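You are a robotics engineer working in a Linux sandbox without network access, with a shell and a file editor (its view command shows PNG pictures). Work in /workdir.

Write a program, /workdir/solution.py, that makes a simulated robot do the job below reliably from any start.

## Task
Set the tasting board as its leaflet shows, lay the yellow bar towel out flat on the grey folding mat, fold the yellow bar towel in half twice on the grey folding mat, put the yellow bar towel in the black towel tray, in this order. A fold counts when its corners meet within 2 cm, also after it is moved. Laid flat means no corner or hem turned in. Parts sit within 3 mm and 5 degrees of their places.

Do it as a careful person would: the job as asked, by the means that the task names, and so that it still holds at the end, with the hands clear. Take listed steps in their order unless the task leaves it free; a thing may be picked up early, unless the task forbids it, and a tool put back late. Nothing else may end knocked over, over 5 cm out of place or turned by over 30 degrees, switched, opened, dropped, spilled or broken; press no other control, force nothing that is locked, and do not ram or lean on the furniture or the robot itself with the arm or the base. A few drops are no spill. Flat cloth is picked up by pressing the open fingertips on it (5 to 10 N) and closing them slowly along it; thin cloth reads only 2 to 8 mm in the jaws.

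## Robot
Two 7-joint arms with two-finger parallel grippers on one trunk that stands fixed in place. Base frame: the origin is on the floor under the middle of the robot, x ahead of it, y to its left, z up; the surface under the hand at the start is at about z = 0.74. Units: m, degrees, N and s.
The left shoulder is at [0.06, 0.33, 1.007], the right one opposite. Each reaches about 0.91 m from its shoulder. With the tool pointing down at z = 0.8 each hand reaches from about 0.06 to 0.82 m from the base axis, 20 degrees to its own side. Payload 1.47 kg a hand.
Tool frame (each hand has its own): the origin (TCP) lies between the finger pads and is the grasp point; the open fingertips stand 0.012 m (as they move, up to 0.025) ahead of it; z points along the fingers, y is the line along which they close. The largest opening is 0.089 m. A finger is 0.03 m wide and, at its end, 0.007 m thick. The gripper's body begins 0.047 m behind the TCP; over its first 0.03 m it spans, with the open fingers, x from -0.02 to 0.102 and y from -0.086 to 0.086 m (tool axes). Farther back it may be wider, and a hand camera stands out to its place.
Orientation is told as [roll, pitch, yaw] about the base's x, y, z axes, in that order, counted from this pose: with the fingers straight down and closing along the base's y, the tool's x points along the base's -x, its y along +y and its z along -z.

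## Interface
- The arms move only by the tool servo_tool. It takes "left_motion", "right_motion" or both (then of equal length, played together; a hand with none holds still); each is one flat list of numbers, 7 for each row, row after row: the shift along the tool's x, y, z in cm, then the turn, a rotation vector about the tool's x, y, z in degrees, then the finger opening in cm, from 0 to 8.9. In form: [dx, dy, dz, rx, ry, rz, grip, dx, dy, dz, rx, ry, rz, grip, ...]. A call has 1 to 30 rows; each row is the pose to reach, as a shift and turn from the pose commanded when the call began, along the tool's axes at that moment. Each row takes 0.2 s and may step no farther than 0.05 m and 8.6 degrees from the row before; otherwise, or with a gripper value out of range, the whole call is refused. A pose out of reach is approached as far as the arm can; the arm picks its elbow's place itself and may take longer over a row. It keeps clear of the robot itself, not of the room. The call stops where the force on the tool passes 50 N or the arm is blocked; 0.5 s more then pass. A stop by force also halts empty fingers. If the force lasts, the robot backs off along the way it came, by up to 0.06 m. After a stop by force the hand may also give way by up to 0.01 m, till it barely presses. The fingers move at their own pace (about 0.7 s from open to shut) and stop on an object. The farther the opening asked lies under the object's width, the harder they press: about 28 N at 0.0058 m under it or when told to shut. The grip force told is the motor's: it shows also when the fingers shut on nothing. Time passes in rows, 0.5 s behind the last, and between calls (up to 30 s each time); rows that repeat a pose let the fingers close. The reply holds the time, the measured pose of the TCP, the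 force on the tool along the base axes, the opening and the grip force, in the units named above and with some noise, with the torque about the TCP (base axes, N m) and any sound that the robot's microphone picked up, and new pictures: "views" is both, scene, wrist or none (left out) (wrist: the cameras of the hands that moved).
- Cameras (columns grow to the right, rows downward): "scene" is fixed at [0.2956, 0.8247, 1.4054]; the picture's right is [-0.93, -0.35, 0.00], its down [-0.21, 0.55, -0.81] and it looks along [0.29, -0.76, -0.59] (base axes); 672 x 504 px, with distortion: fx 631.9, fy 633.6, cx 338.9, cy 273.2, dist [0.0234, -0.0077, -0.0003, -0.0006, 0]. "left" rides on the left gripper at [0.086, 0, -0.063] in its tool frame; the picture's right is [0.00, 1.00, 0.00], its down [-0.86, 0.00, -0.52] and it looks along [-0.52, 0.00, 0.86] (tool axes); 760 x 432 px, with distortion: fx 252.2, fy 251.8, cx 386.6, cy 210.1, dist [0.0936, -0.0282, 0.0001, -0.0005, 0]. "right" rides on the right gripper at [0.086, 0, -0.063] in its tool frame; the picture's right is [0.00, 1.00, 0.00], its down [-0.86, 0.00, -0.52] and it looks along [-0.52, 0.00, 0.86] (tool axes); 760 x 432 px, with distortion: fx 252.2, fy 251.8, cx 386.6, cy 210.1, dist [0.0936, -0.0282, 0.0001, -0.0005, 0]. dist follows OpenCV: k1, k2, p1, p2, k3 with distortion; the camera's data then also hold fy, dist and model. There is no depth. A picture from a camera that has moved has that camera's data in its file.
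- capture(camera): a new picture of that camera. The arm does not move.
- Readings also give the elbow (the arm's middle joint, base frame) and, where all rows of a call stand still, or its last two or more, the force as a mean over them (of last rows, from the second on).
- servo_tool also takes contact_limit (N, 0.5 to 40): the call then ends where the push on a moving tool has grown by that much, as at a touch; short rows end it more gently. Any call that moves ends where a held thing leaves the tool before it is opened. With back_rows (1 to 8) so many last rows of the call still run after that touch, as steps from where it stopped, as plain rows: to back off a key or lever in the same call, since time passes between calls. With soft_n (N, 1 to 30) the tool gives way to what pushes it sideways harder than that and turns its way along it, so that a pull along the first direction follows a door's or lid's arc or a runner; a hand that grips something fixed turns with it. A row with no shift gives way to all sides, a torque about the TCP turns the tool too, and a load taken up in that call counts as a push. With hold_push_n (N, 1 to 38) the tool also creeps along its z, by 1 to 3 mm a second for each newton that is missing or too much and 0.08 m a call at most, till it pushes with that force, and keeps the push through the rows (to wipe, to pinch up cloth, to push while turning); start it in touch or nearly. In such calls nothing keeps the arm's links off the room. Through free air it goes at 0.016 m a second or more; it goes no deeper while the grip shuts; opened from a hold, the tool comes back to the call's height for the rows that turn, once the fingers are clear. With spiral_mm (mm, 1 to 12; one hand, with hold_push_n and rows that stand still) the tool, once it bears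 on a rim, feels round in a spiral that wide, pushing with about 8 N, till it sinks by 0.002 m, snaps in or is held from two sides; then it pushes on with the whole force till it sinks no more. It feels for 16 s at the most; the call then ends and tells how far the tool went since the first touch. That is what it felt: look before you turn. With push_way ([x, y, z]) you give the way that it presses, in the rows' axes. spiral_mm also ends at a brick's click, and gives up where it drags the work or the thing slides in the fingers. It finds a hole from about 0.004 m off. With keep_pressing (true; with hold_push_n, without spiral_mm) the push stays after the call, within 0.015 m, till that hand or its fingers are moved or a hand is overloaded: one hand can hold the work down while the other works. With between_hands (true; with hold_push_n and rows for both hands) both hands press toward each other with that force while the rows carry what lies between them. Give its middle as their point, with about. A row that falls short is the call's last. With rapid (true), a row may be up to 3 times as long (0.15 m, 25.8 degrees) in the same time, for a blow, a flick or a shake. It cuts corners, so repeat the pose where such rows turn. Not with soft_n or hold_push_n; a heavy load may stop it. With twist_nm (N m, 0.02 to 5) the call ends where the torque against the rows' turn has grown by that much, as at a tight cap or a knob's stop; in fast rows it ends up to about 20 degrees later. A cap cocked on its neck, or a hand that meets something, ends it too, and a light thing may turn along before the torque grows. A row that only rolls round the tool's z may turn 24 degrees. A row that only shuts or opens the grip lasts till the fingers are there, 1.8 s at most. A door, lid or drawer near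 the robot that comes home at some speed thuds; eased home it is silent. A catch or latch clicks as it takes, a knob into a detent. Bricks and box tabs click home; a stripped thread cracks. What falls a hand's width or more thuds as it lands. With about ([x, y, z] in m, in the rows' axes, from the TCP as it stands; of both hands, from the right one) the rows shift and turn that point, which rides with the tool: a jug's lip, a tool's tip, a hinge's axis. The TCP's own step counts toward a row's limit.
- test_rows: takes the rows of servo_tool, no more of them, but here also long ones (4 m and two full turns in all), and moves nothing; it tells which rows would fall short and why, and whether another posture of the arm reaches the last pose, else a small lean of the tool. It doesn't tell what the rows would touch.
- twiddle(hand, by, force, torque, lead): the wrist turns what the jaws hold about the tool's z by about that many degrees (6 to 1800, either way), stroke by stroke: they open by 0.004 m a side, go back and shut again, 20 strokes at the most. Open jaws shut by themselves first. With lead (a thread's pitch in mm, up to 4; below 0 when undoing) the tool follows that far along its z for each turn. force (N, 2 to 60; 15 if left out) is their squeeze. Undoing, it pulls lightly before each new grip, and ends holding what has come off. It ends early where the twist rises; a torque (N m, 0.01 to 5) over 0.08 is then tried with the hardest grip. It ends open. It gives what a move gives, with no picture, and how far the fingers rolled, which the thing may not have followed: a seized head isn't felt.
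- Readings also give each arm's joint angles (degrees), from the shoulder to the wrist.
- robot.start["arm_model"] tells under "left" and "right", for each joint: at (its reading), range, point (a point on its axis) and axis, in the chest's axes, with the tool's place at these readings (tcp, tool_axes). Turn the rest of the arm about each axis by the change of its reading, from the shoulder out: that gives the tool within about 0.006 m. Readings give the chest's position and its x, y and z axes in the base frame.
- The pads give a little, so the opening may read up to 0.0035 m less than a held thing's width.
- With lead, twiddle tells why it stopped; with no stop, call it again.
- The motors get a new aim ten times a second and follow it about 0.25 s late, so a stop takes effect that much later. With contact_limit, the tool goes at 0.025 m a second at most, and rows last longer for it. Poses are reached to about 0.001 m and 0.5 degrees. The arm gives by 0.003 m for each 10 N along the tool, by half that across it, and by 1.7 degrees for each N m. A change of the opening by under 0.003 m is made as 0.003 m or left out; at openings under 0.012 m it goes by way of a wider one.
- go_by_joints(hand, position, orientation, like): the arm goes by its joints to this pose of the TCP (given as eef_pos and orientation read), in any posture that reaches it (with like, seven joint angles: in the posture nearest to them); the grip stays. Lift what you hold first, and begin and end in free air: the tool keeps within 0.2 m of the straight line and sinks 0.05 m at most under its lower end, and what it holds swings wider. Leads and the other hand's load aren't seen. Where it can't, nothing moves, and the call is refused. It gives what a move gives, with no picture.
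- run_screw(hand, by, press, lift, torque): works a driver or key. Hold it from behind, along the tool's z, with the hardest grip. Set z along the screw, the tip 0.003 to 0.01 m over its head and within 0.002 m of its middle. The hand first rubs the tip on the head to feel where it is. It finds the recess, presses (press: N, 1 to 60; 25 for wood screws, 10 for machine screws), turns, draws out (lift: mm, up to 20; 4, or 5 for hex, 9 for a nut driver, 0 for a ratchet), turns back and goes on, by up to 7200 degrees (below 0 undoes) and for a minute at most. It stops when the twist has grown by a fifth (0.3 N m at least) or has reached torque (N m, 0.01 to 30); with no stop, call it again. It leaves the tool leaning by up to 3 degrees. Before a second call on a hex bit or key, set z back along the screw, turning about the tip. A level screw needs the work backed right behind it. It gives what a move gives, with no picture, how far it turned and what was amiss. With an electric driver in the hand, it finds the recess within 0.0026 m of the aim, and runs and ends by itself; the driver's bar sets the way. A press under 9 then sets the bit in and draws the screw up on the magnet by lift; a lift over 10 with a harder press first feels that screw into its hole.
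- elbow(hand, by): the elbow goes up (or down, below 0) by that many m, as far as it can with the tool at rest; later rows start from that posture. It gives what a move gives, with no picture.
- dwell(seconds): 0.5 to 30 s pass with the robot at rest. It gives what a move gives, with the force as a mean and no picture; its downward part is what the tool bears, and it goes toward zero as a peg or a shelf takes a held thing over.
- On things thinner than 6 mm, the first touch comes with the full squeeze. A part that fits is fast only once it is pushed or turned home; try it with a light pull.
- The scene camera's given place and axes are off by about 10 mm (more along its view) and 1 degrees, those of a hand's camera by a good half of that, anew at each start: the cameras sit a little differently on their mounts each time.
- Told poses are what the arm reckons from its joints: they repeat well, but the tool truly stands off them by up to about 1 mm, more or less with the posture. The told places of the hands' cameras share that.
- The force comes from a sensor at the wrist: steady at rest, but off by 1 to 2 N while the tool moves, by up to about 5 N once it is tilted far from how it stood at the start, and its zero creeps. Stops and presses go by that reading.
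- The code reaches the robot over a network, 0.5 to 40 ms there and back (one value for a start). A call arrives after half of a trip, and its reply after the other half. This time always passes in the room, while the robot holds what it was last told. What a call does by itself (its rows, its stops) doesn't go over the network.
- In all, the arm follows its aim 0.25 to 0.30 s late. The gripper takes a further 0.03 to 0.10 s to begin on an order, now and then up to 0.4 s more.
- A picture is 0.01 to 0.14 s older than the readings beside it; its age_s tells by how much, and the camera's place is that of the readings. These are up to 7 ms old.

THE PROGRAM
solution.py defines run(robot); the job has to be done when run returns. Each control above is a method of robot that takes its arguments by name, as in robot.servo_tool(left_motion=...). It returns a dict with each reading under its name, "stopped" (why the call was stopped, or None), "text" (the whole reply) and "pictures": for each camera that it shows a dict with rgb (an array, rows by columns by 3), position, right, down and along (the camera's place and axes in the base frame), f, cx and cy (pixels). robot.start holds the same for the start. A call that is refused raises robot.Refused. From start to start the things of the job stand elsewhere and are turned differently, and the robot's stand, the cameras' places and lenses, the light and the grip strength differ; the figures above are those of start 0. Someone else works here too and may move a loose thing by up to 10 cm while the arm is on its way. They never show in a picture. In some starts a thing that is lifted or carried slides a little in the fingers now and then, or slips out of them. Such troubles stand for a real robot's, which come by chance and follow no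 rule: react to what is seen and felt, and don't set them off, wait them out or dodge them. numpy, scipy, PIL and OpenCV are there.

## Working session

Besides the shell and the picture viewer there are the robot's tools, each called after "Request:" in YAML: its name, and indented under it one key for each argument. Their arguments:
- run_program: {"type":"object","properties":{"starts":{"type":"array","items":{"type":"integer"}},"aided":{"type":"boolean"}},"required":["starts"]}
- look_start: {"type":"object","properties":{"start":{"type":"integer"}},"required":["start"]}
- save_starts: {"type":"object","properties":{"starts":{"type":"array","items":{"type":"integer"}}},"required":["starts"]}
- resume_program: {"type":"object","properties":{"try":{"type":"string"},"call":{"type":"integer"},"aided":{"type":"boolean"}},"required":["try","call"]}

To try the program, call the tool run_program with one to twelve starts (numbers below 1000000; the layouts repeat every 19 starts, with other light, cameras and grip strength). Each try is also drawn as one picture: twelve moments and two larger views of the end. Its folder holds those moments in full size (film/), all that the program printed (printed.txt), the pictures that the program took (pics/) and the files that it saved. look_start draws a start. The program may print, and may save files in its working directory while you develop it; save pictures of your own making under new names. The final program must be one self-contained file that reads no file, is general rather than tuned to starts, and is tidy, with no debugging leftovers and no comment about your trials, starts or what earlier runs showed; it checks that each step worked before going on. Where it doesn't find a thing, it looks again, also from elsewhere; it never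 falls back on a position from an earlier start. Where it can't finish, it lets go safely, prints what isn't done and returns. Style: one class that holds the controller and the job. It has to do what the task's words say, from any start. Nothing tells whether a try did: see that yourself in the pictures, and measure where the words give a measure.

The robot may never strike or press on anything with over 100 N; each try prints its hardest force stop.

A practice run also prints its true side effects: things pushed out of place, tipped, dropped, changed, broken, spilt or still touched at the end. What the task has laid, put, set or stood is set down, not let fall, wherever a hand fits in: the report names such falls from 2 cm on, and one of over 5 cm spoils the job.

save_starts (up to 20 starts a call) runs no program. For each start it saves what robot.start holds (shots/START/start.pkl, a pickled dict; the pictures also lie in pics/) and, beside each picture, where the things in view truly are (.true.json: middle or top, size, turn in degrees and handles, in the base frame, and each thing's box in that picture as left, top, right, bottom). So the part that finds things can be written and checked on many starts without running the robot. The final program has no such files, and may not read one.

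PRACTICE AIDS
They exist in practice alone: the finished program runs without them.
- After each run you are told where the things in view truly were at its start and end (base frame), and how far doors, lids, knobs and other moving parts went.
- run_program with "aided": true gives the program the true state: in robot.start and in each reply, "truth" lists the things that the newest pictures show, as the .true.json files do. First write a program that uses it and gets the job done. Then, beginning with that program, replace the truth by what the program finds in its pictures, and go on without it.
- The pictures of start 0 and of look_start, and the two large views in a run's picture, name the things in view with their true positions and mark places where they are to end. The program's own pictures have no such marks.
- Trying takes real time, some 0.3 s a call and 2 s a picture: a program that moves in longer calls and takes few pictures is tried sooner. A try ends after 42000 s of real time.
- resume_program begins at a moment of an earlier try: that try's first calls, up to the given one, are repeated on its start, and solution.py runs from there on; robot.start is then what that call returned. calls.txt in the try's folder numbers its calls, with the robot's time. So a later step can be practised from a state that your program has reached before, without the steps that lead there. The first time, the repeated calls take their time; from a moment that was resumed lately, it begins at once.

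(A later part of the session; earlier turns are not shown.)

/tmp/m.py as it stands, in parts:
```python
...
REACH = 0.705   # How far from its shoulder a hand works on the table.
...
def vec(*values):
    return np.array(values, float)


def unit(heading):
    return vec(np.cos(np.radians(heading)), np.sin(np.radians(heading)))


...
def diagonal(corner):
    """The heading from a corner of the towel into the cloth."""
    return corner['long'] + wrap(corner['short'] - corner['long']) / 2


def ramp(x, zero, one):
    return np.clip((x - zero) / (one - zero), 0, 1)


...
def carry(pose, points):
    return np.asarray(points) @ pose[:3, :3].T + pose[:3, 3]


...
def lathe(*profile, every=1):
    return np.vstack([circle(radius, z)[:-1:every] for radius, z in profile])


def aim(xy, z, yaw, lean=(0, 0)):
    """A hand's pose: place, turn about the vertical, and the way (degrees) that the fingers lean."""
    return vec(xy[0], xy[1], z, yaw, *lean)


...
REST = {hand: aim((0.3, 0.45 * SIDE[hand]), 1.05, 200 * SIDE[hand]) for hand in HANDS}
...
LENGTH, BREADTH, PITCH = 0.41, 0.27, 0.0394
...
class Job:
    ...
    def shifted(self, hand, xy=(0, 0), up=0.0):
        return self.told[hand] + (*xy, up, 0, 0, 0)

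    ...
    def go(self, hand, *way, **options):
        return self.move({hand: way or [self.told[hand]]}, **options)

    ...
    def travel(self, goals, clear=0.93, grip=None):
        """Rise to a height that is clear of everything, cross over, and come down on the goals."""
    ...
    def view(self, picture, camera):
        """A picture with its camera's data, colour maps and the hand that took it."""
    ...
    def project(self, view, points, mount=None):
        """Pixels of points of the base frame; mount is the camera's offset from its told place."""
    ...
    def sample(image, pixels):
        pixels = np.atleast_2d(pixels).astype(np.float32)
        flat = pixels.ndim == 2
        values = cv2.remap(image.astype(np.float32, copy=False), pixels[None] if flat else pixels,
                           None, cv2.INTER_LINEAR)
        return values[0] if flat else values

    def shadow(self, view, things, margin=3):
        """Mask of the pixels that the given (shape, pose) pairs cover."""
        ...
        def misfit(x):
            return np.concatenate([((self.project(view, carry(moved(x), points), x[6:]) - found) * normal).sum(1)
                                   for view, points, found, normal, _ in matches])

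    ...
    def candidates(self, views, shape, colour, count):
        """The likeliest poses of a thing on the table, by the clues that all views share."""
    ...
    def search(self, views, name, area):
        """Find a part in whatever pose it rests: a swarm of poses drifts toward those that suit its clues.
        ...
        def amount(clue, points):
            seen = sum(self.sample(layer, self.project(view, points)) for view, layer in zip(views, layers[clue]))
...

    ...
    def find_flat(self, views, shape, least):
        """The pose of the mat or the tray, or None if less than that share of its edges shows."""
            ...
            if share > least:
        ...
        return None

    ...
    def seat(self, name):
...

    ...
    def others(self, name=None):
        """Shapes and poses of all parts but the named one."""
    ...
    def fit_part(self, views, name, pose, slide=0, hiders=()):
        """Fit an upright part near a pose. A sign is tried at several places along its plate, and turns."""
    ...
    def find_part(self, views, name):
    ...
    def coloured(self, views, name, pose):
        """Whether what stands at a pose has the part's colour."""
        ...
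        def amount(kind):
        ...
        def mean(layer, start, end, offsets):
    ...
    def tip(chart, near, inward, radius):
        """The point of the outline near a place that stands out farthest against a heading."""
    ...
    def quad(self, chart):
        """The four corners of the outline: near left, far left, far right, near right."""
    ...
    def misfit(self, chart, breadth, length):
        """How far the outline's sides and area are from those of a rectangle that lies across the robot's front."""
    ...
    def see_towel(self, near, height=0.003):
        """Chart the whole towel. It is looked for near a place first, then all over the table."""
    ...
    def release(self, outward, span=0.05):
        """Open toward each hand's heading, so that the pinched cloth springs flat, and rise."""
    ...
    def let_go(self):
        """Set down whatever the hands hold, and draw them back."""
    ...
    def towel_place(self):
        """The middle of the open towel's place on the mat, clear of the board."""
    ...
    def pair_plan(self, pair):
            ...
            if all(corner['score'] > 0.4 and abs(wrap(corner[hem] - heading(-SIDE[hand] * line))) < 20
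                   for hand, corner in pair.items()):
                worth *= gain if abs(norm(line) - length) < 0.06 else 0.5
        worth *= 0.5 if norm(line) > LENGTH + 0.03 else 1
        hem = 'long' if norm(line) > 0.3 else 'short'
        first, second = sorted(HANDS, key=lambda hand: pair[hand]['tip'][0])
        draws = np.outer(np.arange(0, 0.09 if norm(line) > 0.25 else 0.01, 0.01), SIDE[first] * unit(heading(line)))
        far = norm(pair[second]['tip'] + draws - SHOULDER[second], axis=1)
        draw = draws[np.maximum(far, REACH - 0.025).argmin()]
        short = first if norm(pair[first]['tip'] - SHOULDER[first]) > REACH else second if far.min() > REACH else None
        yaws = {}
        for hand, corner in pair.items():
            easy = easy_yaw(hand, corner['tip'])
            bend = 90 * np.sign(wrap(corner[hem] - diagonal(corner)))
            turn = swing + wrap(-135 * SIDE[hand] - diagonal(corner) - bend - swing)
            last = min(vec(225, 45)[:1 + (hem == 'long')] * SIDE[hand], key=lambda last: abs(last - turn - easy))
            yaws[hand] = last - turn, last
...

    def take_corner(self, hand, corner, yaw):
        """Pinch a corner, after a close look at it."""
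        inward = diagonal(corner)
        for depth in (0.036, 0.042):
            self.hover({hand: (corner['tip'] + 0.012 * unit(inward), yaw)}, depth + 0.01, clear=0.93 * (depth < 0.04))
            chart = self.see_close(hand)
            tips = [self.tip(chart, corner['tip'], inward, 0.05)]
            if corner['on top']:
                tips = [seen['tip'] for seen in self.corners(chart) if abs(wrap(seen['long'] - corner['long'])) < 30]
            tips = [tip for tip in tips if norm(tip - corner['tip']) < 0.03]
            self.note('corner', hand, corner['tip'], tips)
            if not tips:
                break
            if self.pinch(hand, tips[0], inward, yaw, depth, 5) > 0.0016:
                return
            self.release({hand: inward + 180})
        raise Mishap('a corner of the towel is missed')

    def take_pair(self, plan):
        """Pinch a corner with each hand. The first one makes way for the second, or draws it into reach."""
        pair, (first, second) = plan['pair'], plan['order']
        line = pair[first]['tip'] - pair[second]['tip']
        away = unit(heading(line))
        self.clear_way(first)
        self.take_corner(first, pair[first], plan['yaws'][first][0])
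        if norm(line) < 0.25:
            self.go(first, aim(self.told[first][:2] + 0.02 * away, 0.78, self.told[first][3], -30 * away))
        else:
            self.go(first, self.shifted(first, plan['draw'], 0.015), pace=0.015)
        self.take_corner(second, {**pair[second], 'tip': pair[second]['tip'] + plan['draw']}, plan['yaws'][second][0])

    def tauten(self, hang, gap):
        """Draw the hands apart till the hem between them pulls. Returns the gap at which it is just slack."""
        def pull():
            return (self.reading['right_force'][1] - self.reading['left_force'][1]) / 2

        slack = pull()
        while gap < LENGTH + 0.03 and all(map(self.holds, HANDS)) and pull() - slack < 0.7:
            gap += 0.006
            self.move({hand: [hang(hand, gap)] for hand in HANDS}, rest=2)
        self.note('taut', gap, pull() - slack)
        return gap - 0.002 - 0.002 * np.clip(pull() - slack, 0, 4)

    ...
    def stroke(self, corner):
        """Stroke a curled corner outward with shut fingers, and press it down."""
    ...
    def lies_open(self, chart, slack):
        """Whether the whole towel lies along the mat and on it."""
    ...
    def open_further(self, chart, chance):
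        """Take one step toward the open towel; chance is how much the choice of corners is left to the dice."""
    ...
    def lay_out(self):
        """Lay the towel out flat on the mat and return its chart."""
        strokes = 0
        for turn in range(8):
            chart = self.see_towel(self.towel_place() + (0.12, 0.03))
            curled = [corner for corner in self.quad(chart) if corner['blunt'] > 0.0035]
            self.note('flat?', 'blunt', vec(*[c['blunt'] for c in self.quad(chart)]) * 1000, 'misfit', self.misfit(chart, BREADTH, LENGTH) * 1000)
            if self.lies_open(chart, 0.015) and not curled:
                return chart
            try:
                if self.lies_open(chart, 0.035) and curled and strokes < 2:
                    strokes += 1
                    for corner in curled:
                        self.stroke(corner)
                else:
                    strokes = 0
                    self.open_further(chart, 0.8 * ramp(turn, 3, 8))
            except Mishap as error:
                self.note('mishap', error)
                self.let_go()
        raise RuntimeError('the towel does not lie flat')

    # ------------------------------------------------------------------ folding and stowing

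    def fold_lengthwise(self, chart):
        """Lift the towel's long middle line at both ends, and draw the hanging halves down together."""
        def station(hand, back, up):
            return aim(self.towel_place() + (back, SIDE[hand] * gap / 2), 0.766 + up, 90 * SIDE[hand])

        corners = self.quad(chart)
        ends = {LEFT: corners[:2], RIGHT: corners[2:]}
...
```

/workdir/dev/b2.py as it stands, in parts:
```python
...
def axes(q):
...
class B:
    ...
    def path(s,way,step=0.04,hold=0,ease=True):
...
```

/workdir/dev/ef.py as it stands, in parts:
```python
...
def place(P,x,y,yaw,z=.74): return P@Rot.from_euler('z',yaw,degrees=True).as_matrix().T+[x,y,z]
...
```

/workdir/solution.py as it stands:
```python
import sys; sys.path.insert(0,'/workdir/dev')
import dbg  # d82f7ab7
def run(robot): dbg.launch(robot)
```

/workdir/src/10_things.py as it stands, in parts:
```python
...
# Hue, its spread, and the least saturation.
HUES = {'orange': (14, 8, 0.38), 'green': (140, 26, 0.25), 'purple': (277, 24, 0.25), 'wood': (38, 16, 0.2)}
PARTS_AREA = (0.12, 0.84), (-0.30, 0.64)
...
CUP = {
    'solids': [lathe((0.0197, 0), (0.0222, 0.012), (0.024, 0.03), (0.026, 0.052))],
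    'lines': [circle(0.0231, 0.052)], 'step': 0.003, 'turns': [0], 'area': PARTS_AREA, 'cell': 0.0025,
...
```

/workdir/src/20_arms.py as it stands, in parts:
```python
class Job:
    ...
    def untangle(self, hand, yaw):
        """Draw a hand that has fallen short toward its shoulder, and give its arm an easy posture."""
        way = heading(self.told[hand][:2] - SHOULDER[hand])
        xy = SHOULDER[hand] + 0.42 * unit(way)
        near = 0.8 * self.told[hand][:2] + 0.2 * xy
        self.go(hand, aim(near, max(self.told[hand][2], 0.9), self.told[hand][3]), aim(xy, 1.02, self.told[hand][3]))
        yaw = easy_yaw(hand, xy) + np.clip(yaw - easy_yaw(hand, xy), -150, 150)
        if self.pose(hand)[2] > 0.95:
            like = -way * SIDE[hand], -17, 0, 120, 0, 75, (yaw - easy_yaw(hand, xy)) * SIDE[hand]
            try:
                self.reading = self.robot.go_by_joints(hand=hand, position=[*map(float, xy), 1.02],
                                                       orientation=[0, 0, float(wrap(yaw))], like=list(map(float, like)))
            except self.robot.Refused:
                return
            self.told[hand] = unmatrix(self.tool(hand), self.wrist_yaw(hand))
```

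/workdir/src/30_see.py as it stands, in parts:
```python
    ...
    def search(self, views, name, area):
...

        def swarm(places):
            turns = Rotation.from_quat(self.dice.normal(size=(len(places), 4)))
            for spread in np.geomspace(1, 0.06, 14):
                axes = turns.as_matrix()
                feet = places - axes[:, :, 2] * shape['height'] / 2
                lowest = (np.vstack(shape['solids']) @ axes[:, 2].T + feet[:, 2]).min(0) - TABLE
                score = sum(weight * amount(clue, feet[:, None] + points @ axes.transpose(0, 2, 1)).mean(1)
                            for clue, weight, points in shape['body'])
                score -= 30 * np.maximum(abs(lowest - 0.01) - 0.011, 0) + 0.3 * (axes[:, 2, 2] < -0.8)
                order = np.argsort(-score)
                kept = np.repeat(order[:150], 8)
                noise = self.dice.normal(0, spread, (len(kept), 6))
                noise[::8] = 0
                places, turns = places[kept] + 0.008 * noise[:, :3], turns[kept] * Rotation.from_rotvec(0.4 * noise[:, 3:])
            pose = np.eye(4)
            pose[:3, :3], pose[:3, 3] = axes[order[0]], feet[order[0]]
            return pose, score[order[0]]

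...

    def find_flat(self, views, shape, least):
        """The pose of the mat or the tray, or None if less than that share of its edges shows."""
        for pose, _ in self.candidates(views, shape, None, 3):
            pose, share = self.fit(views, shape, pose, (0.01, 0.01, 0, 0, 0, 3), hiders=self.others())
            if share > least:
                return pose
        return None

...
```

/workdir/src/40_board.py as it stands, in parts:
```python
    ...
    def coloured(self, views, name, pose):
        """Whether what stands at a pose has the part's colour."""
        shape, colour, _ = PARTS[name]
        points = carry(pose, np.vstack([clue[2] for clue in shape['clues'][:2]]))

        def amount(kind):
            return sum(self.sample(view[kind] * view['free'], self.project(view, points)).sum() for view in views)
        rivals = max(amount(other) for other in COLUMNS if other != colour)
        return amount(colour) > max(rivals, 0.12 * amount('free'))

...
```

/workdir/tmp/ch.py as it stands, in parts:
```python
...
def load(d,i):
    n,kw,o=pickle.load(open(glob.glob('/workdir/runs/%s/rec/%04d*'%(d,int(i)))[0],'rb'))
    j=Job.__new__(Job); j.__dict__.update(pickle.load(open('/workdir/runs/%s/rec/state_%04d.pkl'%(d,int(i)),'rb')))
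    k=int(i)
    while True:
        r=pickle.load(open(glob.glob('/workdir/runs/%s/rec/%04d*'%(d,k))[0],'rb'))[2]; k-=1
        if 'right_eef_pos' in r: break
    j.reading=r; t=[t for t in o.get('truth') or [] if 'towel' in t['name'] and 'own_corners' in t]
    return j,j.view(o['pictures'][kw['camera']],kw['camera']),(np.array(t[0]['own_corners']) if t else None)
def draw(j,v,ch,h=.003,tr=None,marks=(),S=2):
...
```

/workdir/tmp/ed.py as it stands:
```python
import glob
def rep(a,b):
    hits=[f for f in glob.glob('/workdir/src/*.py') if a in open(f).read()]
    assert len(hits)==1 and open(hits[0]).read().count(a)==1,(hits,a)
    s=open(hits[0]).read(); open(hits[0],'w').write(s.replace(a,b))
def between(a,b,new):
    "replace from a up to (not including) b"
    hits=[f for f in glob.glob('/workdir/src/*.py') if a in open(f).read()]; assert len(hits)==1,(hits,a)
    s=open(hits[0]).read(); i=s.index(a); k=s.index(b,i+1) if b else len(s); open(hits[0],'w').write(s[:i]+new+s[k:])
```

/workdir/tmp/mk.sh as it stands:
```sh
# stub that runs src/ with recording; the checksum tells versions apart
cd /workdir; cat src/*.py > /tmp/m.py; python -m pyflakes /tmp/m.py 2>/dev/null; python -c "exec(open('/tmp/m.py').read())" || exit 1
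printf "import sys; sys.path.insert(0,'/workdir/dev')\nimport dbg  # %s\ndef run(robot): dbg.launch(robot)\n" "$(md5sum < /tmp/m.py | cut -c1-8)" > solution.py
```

```bash
cd /workdir/tmp; cat > e1.py <<'E'
from ed import *
rep("""[lathe((0.0197, 0), (0.0222, 0.012), (0.024, 0.03), (0.026, 0.052))]""","""[lathe((0.0197, 0), (0.0197, 0.009)), lathe((0.0197, 0.009), (0.0252, 0.02), (0.026, 0.052))]""")
between("""        def swarm(places):""","""    def find_flat(""",'''        def rate(axes, feet):
            lowest = (np.vstack(shape['solids']) @ axes[:, 2].T + feet[:, 2]).min(0) - TABLE
            score = sum(weight * amount(clue, feet[:, None] + points @ axes.transpose(0, 2, 1)).mean(1)
                        for clue, weight, points in shape['body'])
            return score - 30 * np.maximum(abs(lowest - 0.01) - 0.011, 0) - 0.3 * (axes[:, 2, 2] < -0.8)

        def swarm(places):
            turns = Rotation.from_quat(self.dice.normal(size=(len(places), 4)))
            for spread in np.geomspace(1, 0.06, 14):
                kept = np.repeat(np.argsort(-rate(turns.as_matrix(), places - turns.apply(middle)))[:150], 8)
                noise = self.dice.normal(0, spread, (len(kept), 6))
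                noise[::8] = 0
                places, turns = places[kept] + 0.008 * noise[:, :3], turns[kept] * Rotation.from_rotvec(0.4 * noise[:, 3:])
            return places[0], turns[0]

        def settle(place, turn, slide=0):
            pose = np.eye(4)
            pose[:3, :3], pose[:3, 3] = turn.as_matrix(), place - turn.apply(middle)
            for slide in sorted({slide, 0}, reverse=True):
                pose, share = self.fit(views, {**shape, 'lines': []}, pose, slack, slide=slide, hiders=self.others(name))
            return rate(pose[None, :3, :3], pose[None, :3, 3])[0] * share, pose, share

        shape, colour, _ = PARTS[name]
        middle, slack = vec(0, 0, shape['height'] / 2), (0.003, 0.003, 0.003, 5, 5, 5 * (shape is SIGN))
        frees = [view['free'] & ~self.shadow(view, self.others(name), 0) for view in views]
        layers = {clue: [np.dstack([view[colour if clue == 'own' else clue] * free, free]) for view, free in zip(views, frees)]
                  for clue, _, _ in shape['body']}
        main = shape['body'][0][0]
        places = self.dice.uniform(*np.array([*area, (TABLE + 0.004, TABLE + 0.05)]).T, (300, 300, 3))
        around = np.mean([amount(main, places + (*0.04 * unit(way), 0)) for way in range(0, 360, 90)], 0)
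        places = places.reshape(-1, 3)[np.argsort((around - amount(main, places)).ravel())[:400]]
        found = []
        for _ in range(8):
            near = places[norm(places - places[0], axis=1) < 0.04]
            found.append(settle(*swarm(near[self.dice.integers(len(near), size=3000)])))
            places = places[np.argsort(norm(places - places[0], axis=1) < 0.015, kind='stable')]
        # The clues hardly tell which way a squat part lies; its edges do.
        xy = carry(max(found, key=lambda entry: entry[0])[1], middle)[:2]
        found += [settle(vec(*xy, TABLE + shape['width'] / 2), Rotation.from_euler('xz', (90, way), degrees=True), 7)
                  for way in range(0, 360, 24)]
        return max(found, key=lambda entry: entry[0])[1:]

''')
E
python e1.py; cat > c3.py <<'E'
from ch import *
import time
for d,ix,name,area in (('043_start314',(134,136,138),'green cup',(.34,-.04)),('043_start314',(140,142,144,146),'green cup',None),('043_start309',(132,134,136),'purple cup',(.32,.125))):
    L=[load(d,i) for i in ix]; j=L[-1][0]; views=[l[1] for l in L]
    for k in range(2):
        t=time.time(); pose,share=j.search(views,name,PARTS_AREA if area is None else np.c_[vec(*area)-.07,vec(*area)+.07]); print(d,ix,round(share,2),pose[:3,3],pose[:3,2],round(time.time()-t,1))
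E
python c3.py; grep -n "look\|search\|fallen\|set " ../runs/043_start309/log.txt | sed -n 45,75p | cut -c1-120
```

```text
043_start314 (134, 136, 138) 0.78 [ 0.318 -0.026  0.765] [ 0.862 -0.507  0.007] 2.7
043_start314 (134, 136, 138) 0.78 [ 0.318 -0.026  0.765] [ 0.861 -0.508  0.   ] 2.7
043_start314 (140, 142, 144, 146) 0.33 [ 0.362 -0.016  0.759] [-0.513 -0.573  0.639] 3.5
043_start314 (140, 142, 144, 146) 0.34 [ 0.363 -0.015  0.761] [-0.543 -0.616  0.57 ] 3.5
043_start309 (132, 134, 136) 0.83 [0.295 0.13  0.765] [ 0.974 -0.225  0.004] 2.7
043_start309 (132, 134, 136) 0.85 [0.295 0.13  0.765] [ 0.974 -0.225  0.007] 2.7
68:  t207 fallen purple cup 0.393 [0.319 0.147 0.759] [-0.044 -0.999  0.001]
69:#138 look left [[592,116,741],[657,-24,743],[652,-153,743],[588,50,742]] top 766 open 0.44 d 154 212 66 129 275 101
70:#140 look left [[592,116,741],[657,-24,743],[652,-153,743],[588,50,742]] top 766 open 0.44 d 154 212 66 129 275 101
71:#142 look left [[592,116,741],[657,-24,743],[652,-153,743],[588,50,742]] top 766 open 0.44 d 154 212 66 129 275 101
72:#144 look left [[592,116,741],[657,-24,743],[652,-153,743],[588,50,742]] top 766 open 0.44 d 154 212 66 129 275 101
73:  t222 search green cup 0.267 [0.402 0.163 0.765] [-0.768 -0.469  0.437]
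74:  t222 search purple cup 0.658 [0.295 0.129 0.765] [ 0.976 -0.215 -0.016]
75:#146 look left [[592,116,741],[657,-24,743],[652,-153,743],[588,50,742]] top 766 open 0.44 d 154 212 66 129 275 101
76:#148 look left [[592,116,741],[657,-24,743],[652,-153,743],[588,50,742]] top 766 open 0.44 d 154 212 66 129 275 101
77:#150 look left [[592,116,741],[657,-24,743],[652,-153,743],[588,50,742]] top 766 open 0.44 d 154 212 66 129 275 101
78:  t242 fallen purple cup 0.645 [0.295 0.129 0.766] [ 0.977 -0.215 -0.002]
82:#161 look left [[592,116,741],[657,-24,743],[652,-153,743],[588,50,742]] top 766 open 0.44 d 154 212 66 129 275 101
83:#163 look left [[592,116,741],[657,-24,743],[652,-153,743],[588,50,742]] top 766 open 0.44 d 154 212 66 129 275 101
84:#165 look left [[592,116,741],[657,-24,743],[652,-153,743],[588,50,742]] top 766 open 0.44 d 154 212 66 129 275 101
85:  t281 fallen purple cup 0.183 [ 0.344 -0.081  0.776] [-0.329 -0.941 -0.082]
86:#167 look left [[592,116,741],[657,-24,743],[652,-153,743],[588,50,742]] top 766 open 0.44 d 154 212 66 129 275 101
87:#169 look left [[592,116,741],[657,-24,743],[652,-153,743],[588,50,742]] top 766 open 0.44 d 154 212 66 129 275 101
88:#171 look left [[592,116,741],[657,-24,743],[652,-153,743],[588,50,742]] top 766 open 0.44 d 154 212 66 129 275 101
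89:#173 look left [[592,116,741],[657,-24,743],[652,-153,743],[588,50,742]] top 766 open 0.44 d 154 212 66 129 275 101
90:  t298 search green cup 0.169 [0.828 0.273 0.806] [-0.575  0.058 -0.816]
91:  t298 search purple cup 0.598 [ 0.318 -0.092  0.764] [ 0.876 -0.48   0.041]
92:#175 look left [[592,116,741],[657,-24,743],[652,-153,743],[588,50,742]] top 766 open 0.44 d 154 212 66 129 275 101
93:#177 look left [[592,116,741],[657,-24,743],[652,-153,743],[588,50,742]] top 766 open 0.44 d 154 212 66 129 275 101
94:#179 look left [[592,116,741],[657,-24,743],[652,-153,743],[588,50,742]] top 766 open 0.44 d 154 212 66 129 275 101
95:  t318 fallen purple cup 0.313 [ 0.341 -0.08   0.767] [-0.247 -0.966 -0.076]
96:#181 look left [[592,116,741],[657,-24,743],[652,-153,743],[588,50,742]] top 766 open 0.44 d 154 212 66 129 275 101
97:#183 look left [[592,116,741],[657,-24,743],[652,-153,743],[588,50,742]] top 766 open 0.44 d 154 212 66 129 275 101
98:#185 look left [[592,116,741],[657,-24,743],[652,-153,743],[588,50,742]] top 766 open 0.44 d 154 212 66 129 275 101
99:#187 look left [[592,116,741],[657,-24,743],[652,-153,743],[588,50,742]] top 766 open 0.44 d 154 212 66 129 275 101
100:  t334 search green cup 0.199 [0.829 0.274 0.805] [-0.606  0.139 -0.783]
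101:  t334 search purple cup 0.596 [ 0.318 -0.09   0.765] [ 0.866 -0.499  0.033]
```

```bash
cd /workdir/tmp; python pics.py /tmp/a.png 4 0.62 - 043_start314:140,142,144,146 043_start309:138,140,142,144; cat > c4.py <<'E'
from ch import *
L=[load('043_start309',i) for i in (138,140,142,144)]; j=L[-1][0]; views=[l[1] for l in L]
print(list(j.parts)); 
for name in PARTS:
    print(name,j.coloured(views,name,j.seat(name)),[ (p[:2,3]-j.seat(name)[:2,3],round(s,2)) for p,s in [j.fit_part(views,name,j.seat(name))]], j.find_part(views,name) is not None)
name='green cup'
for pose,score in j.candidates(views,CUP,'green',4):
    p,s=j.fit_part(views,name,pose); print(pose[:2,3],score,p[:2,3]-j.seat(name)[:2,3],s,j.coloured(views,name,p))
shape=CUP; points = carry(j.seat(name), np.vstack([clue[2] for clue in shape['clues'][:2]]))
for kind in ('green','orange','purple','free'): print(kind,sum(j.sample(v[kind]*v['free'],j.project(v,points)).sum() for v in views))
E
python c4.py
```

```text
['orange sign', 'green sign', 'purple sign', 'orange cup', 'shaker']
orange sign True [(array([0., 0.]), 0.86)] True
green sign True [(array([-0.001, -0.   ]), 0.79)] True
purple sign True [(array([-0., -0.]), 0.74)] True
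orange cup True [(array([ 0., -0.]), 0.67)] True
green cup False [(array([-0.,  0.]), 0.63)] False
purple cup False [(array([0.001, 0.001]), 0.27)] False
shaker True [(array([-0.,  0.]), 0.17)] True
[0.12  0.268] 0.29999998 [-0.281  0.104] 0.052012984448325 False
[0.12 0.27] 0.29999998 [-0.282  0.106] 0.04329989063907277 False
[0.12  0.273] 0.29999998 [-0.281  0.106] 0.0358964762027577 False
[0.12  0.275] 0.29999998 [-0.281  0.107] 0.03611755148044085 False
green 23.764345
orange 2.14816
purple 0.0
free 264.0
```

View /tmp/a.png

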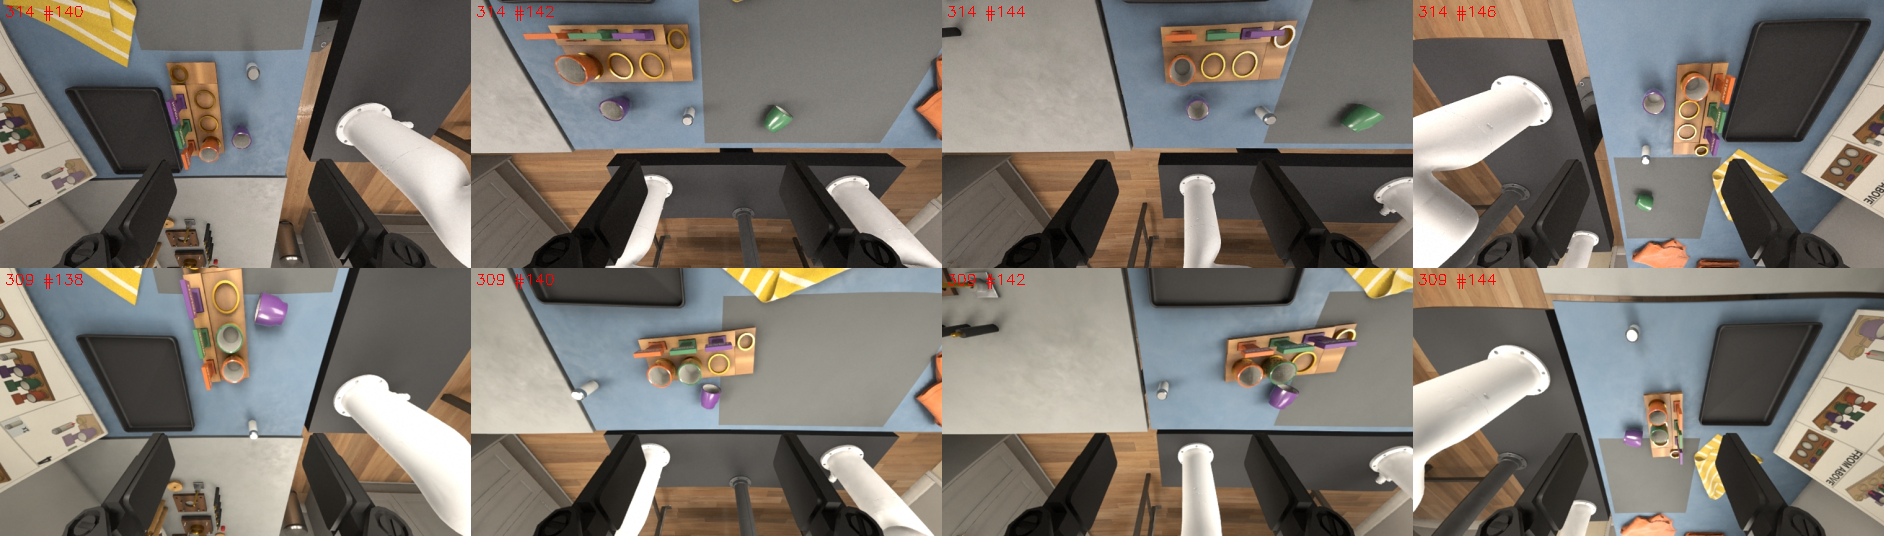

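```bash
cd /workdir/tmp; cat > reg.py <<'E'
"offline check of the surveys in recorded runs"
from ch import *
import os,re
def surveys(d):
    caps=sorted(int(os.path.basename(f)[:4]) for f in glob.glob('/workdir/runs/%s/rec/*_capture.pkl'%d))
    rows=[]
    for i in caps:
        n,kw,o=pickle.load(open(glob.glob('/workdir/runs/%s/rec/%04d*'%(d,i))[0],'rb'))
        p=o['pictures'][kw['camera']]; rows.append((i,kw['camera'],p['position'],o.get('truth') or []))
    out=[];k=0
    while k<len(rows)-3:
        if all(r[1]=='left' and 1.1<r[2][2]<1.135 for r in rows[k:k+4]) and abs(rows[k][2][1]-.104)<.02: out.append(rows[k:k+4]); k+=4
        else: k+=1
    return out,caps
for d in sys.argv[1:]:
    S,caps=surveys(d)
    for s in S[:3]:
        ix=[r[0] for r in s]; truth={t['name']:t for r in s for t in r[3]}
        later=[c for c in caps if c>ix[-1]+7] or [ix[-1]]
        j=load(d,later[0])[0] if ix[0]<12 else load(d,ix[-1])[0]; views=[load(d,i)[1] for i in ix]
        if ix[0]<12: j.parts={}
        j.held=None; res=[]
        for name,(shape,colour,_) in PARTS.items():
            p=j.find_part(views,name)
            if p is None: res.append('%s:NONE'%name); continue
            t=min((t for t in truth.values() if t.get('centre') or t.get('top')),key=lambda t:norm(np.array((t.get('centre') or t.get('top'))[:2])-p[:2,3]),default=None)
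            e=norm(np.array((t.get('centre') or t.get('top'))[:2])-p[:2,3])*1000 if t else -1
            pts=carry(p,np.vstack([c[2] for c in shape['clues'][:2]])); am=lambda k:sum(j.sample(v[k]*v['free'],j.project(v,pts)).sum() for v in views)
            sc=max([s for q,s in j.candidates(views,shape,colour,4) if norm(q[:2,3]-p[:2,3])<.012]+[0])
            res.append('%s e%.0f s%.0f c%.0f q%.0f'%(name[0]+name.split()[-1][0],e,100*j.fit_part(views,name,p)[1],100*am(colour)/am('free'),100*sc))
        print(d[2:].replace('_start',':'),ix[0],' | '.join(res))
E
python reg.py 043_start304 043_start308 043_start309 043_start310 043_start313 043_start314 042_start300
```

```text
3:304 4 os e1 s93 c98 q77 | gs e1 s87 c71 q61 | ps e1 s85 c91 q78 | oc e1 s70 c57 q91 | gc e1 s64 c43 q69 | pc e1 s64 c54 q85 | ss e1 s75 c99 q102
3:304 151 os e1 s77 c99 q73 | gs e1 s77 c74 q64 | ps e1 s70 c81 q69 | oc e1 s75 c67 q71 | gc e1 s66 c31 q44 | pc e1 s65 c38 q53 | ss e1 s67 c100 q74
3:308 4 os e0 s95 c55 q60 | gs e1 s85 c96 q78 | ps e1 s86 c93 q76 | oc e1 s68 c38 q68 | gc e1 s71 c57 q91 | pc e1 s71 c52 q83 | ss e1 s87 c98 q106
3:308 119 os e0 s84 c84 q50 | gs e0 s83 c56 q38 | ps e1 s84 c56 q43 | oc e1 s77 c42 q53 | gc e0 s73 c25 q44 | pc e0 s77 c45 q77 | ss e1 s88 c97 q106
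3:308 165 os e0 s84 c83 q50 | gs e0 s83 c57 q38 | ps e1 s83 c56 q39 | oc e1 s77 c42 q53 | gc e1 s71 c31 q48 | pc e0 s78 c33 q47 | ss e0 s68 c86 q0
3:309 4 os e1 s84 c99 q77 | gs e2 s92 c78 q69 | ps e2 s88 c83 q65 | oc e1 s63 c65 q83 | gc e1 s61 c42 q59 | pc e1 s67 c38 q56 | ss e1 s86 c100 q103
3:309 124 os e1 s86 c95 q73 | gs e0 s81 c53 q30 | ps e1 s77 c56 q31 | oc e1 s70 c63 q55 | green cup:NONE | purple cup:NONE | ss e1 s81 c99 q103
3:309 138 os e1 s86 c94 q73 | gs e0 s79 c54 q31 | ps e1 s73 c57 q34 | oc e1 s68 c62 q53 | green cup:NONE | purple cup:NONE | ss e1 s85 c99 q103
3:310 4 os e1 s90 c98 q77 | gs e0 s87 c92 q74 | ps e1 s88 c97 q77 | oc e0 s75 c56 q91 | gc e1 s69 c44 q74 | pc e1 s76 c55 q88 | ss e0 s72 c89 q99
3:310 156 os e1 s82 c94 q70 | gs e1 s77 c66 q53 | ps e0 s80 c80 q68 | oc e1 s81 c66 q72 | gc e0 s71 c31 q41 | pc e0 s75 c46 q53 | ss e0 s67 c92 q0
3:313 5 os e1 s92 c98 q75 | gs e1 s81 c95 q78 | ps e0 s85 c84 q85 | oc e1 s66 c51 q82 | gc e1 s75 c43 q72 | pc e1 s69 c38 q70 | ss e1 s79 c95 q106
3:313 158 os e1 s80 c99 q76 | gs e1 s77 c82 q81 | ps e1 s80 c85 q84 | oc e1 s71 c60 q67 | gc e2 s67 c30 q46 | pc e1 s74 c45 q51 | ss e1 s66 c95 q75
3:314 5 os e0 s90 c100 q78 | gs e0 s91 c73 q70 | ps e0 s94 c90 q73 | oc e1 s73 c67 q92 | gc e1 s74 c46 q67 | pc e0 s69 c56 q75 | ss e0 s86 c99 q104
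3:314 112 os e0 s77 c99 q71 | gs e1 s76 c76 q53 | ps e1 s82 c76 q66 | oc e1 s81 c72 q70 | green cup:NONE | pc e1 s75 c53 q72 | ss e0 s88 c99 q105
3:314 140 os e0 s81 c99 q71 | gs e1 s80 c75 q53 | ps e1 s79 c76 q65 | oc e1 s79 c72 q70 | green cup:NONE | pc e1 s79 c54 q74 | ss e0 s90 c99 q104
2:300 5 os e0 s85 c93 q72 | gs e0 s90 c95 q75 | ps e1 s92 c95 q79 | oc e0 s72 c57 q92 | gc e0 s70 c55 q89 | pc e1 s68 c39 q71 | ss e1 s76 c94 q111
2:300 29 os e1 s86 c88 q69 | gs e0 s89 c94 q75 | ps e1 s90 c95 q79 | oc e1 s69 c56 q89 | gc e1 s70 c54 q91 | pc e1 s66 c38 q73 | ss e1 s73 c94 q110
2:300 47 os e1 s84 c93 q72 | gs e0 s88 c94 q75 | ps e1 s91 c95 q79 | oc e1 s68 c56 q90 | gc e0 s67 c54 q90 | pc e1 s67 c38 q71 | ss e1 s79 c95 q111
```

```bash
cd /workdir/tmp; cat > e2.py <<'E'
from ed import *
rep("'green': (140, 26, 0.25)","'green': (133, 33, 0.2)")
rep("max(rivals, 0.12 * amount('free'))","max(rivals, 0.07 * amount('free'))")
E
python e2.py; python reg.py 043_start309 043_start304 043_start308; cat > c3.py <<'E'
from ch import *
L=[load('043_start314',i) for i in (140,142,144,146)]; j=L[-1][0]; views=[l[1] for l in L]; name='green cup'
f=j.fit
def g(*a,**k):
    p,s=f(*a,**k)
    if not k.get('slide'): print(round(s,2),carry(p,(0,0,.026)),p[:3,2])
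    return p,s
j.fit=g
pose,share=j.search(views,name,PARTS_AREA); print(share,pose[:3,2])
E
python c3.py
```

```text
3:309 4 os e1 s84 c99 q77 | gs e2 s91 c87 q73 | ps e2 s88 c83 q65 | oc e1 s63 c65 q83 | gc e1 s61 c60 q81 | pc e1 s67 c38 q56 | ss e1 s86 c100 q103
3:309 124 os e1 s86 c95 q73 | gs e0 s81 c71 q47 | ps e1 s77 c56 q31 | oc e1 s70 c63 q55 | gc e1 s62 c32 q32 | purple cup:NONE | ss e1 s81 c99 q103
3:309 138 os e1 s86 c94 q73 | gs e0 s79 c73 q50 | ps e1 s73 c57 q34 | oc e1 s68 c62 q53 | gc e1 s63 c32 q33 | purple cup:NONE | ss e1 s85 c99 q103
3:304 4 os e1 s93 c98 q77 | gs e1 s87 c85 q68 | ps e1 s85 c91 q78 | oc e1 s70 c57 q91 | gc e1 s64 c55 q81 | pc e1 s64 c54 q85 | ss e1 s75 c99 q102
3:304 151 os e1 s77 c99 q73 | gs e1 s77 c81 q75 | ps e1 s70 c81 q69 | oc e1 s75 c67 q71 | gc e1 s66 c46 q51 | pc e1 s65 c38 q53 | ss e1 s67 c100 q74
3:308 4 os e0 s95 c55 q60 | gs e1 s85 c100 q79 | ps e1 s86 c93 q76 | oc e1 s68 c38 q68 | gc e1 s71 c67 q104 | pc e1 s71 c52 q83 | ss e1 s87 c98 q106
3:308 119 os e0 s84 c84 q50 | gs e0 s83 c70 q47 | ps e1 s84 c56 q43 | oc e1 s77 c42 q53 | gc e0 s73 c43 q56 | pc e0 s77 c45 q77 | ss e1 s88 c97 q106
3:308 165 os e0 s84 c83 q50 | gs e0 s83 c67 q45 | ps e1 s83 c56 q39 | oc e1 s77 c42 q53 | gc e1 s71 c47 q58 | pc e0 s78 c33 q47 | ss e0 s68 c86 q0
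0.3 [ 0.347 -0.038  0.772] [-0.593 -0.523  0.612]
0.29 [ 0.346 -0.039  0.772] [-0.602 -0.494  0.627]
0.31 [ 0.347 -0.039  0.772] [-0.594 -0.53   0.605]
0.32 [ 0.346 -0.039  0.772] [-0.578 -0.511  0.637]
0.32 [ 0.347 -0.039  0.772] [-0.588 -0.506  0.631]
0.34 [ 0.348 -0.033  0.773] [-0.545 -0.614  0.571]
0.3 [ 0.347 -0.038  0.772] [-0.594 -0.526  0.609]
0.29 [ 0.347 -0.039  0.772] [-0.596 -0.504  0.625]
0.41 [ 0.348 -0.03   0.763] [-0.058 -0.998  0.016]
0.39 [ 0.345 -0.035  0.751] [ 0.281 -0.922 -0.266]
0.39 [ 0.347 -0.03   0.756] [ 0.727 -0.684  0.058]
0.39 [ 0.344 -0.032  0.76 ] [ 0.886 -0.464 -0.026]
0.37 [ 0.345 -0.042  0.759] [ 0.972  0.222 -0.08 ]
0.35 [ 0.341 -0.037  0.759] [ 0.725  0.687 -0.057]
0.42 [ 0.34  -0.038  0.759] [0.531 0.847 0.029]
0.47 [ 0.346 -0.038  0.762] [ 0.256  0.955 -0.147]
0.33 [ 0.349 -0.035  0.759] [-0.206  0.972  0.117]
0.41 [ 0.348 -0.036  0.756] [-0.625  0.715 -0.313]
0.38 [ 0.345 -0.032  0.762] [-0.89   0.455  0.037]
0.44 [ 0.345 -0.029  0.761] [-0.982  0.177  0.06 ]
0.35 [ 0.346 -0.039  0.756] [-0.948 -0.301  0.107]
0.42 [ 0.347 -0.033  0.76 ] [-0.58  -0.806 -0.117]
0.42 [ 0.348 -0.033  0.761] [-0.467 -0.883 -0.036]
0.3211622253036984 [-0.578 -0.511  0.637]
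```

```bash
cd /workdir/tmp; cat > e3.py <<'E'
from ed import *
rep("np.maximum(far, REACH - 0.025).argmin()","np.maximum(far, REACH - 0.004).argmin()")
rep('''    def take_corner(self, hand, corner, yaw):
        """Pinch a corner, after a close look at it."""''','''    def take_corner(self, hand, corner, yaw, slack=0.03):
        """Pinch a corner, after a close look that finds it within some slack of its place."""''')
rep("tips = [self.tip(chart, corner['tip'], inward, 0.05)]","tips = [self.tip(chart, corner['tip'], inward, slack + 0.02)]")
rep("tips = [tip for tip in tips if norm(tip - corner['tip']) < 0.03]","tips = [tip for tip in tips if norm(tip - corner['tip']) < slack]")
between("""        if norm(line) < 0.25:
            self.go(first""","""    def tauten""",'''        taken = self.told[first]
        if norm(line) < 0.25:
            self.go(first, aim(taken[:2] + 0.02 * away, 0.78, taken[3], -30 * away))
        else:
            self.go(first, self.shifted(first, plan['draw'], 0.015), pace=0.015)
        try:
            self.take_corner(second, {**pair[second], 'tip': pair[second]['tip'] + plan['draw']},
                             plan['yaws'][second][0], 0.03 + 0.7 * norm(plan['draw']))
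        except Mishap:
            self.travel({second: REST[second]})
            self.go(first, taken, pace=0.015)
            self.release({first: diagonal(pair[first]) + 180})
            raise

''')
between("""        strokes = 0
        for turn in range(8):""","""    # ------------------------------------------------------------------ folding""",'''        strokes = 0
        for turn in itertools.count():
            chart = self.see_towel(self.towel_place() + (0.12, 0.03))
            curled = [corner for corner in self.quad(chart) if corner['blunt'] > 0.0035]
            self.note('flat?', 'blunt', vec(*[c['blunt'] for c in self.quad(chart)]) * 1000, 'misfit', self.misfit(chart, BREADTH, LENGTH) * 1000)
            if self.lies_open(chart, 0.015) and not curled:
                return chart
            if turn == 8:
                raise RuntimeError('the towel does not lie flat')
            try:
                if self.lies_open(chart, 0.035) and curled and strokes < 2:
                    strokes += 1
                    for corner in curled:
                        self.stroke(corner)
                else:
                    strokes = 0
                    self.open_further(chart, 0.8 * ramp(turn, 3, 8))
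            except Mishap as error:
                self.note('mishap', error)
                self.let_go()

''')
E
python e3.py; grep -n "self.told\[hand\]\[3\] =" ../src/*.py; cd ..; sh tmp/mk.sh; cat solution.py
```

```text
../src/20_arms.py:56:                self.told[hand][3] = min((pose for pose, _ in batch[hand][::-1]),
import sys; sys.path.insert(0,'/workdir/dev')
import dbg  # 7d90fe58
def run(robot): dbg.launch(robot)
```

```bash
cd /workdir; sed -i 's/taken = self.told\[first\]$/taken = self.shifted(first)/' src/60_towel.py; sh tmp/mk.sh
```

```text
(no output)
```

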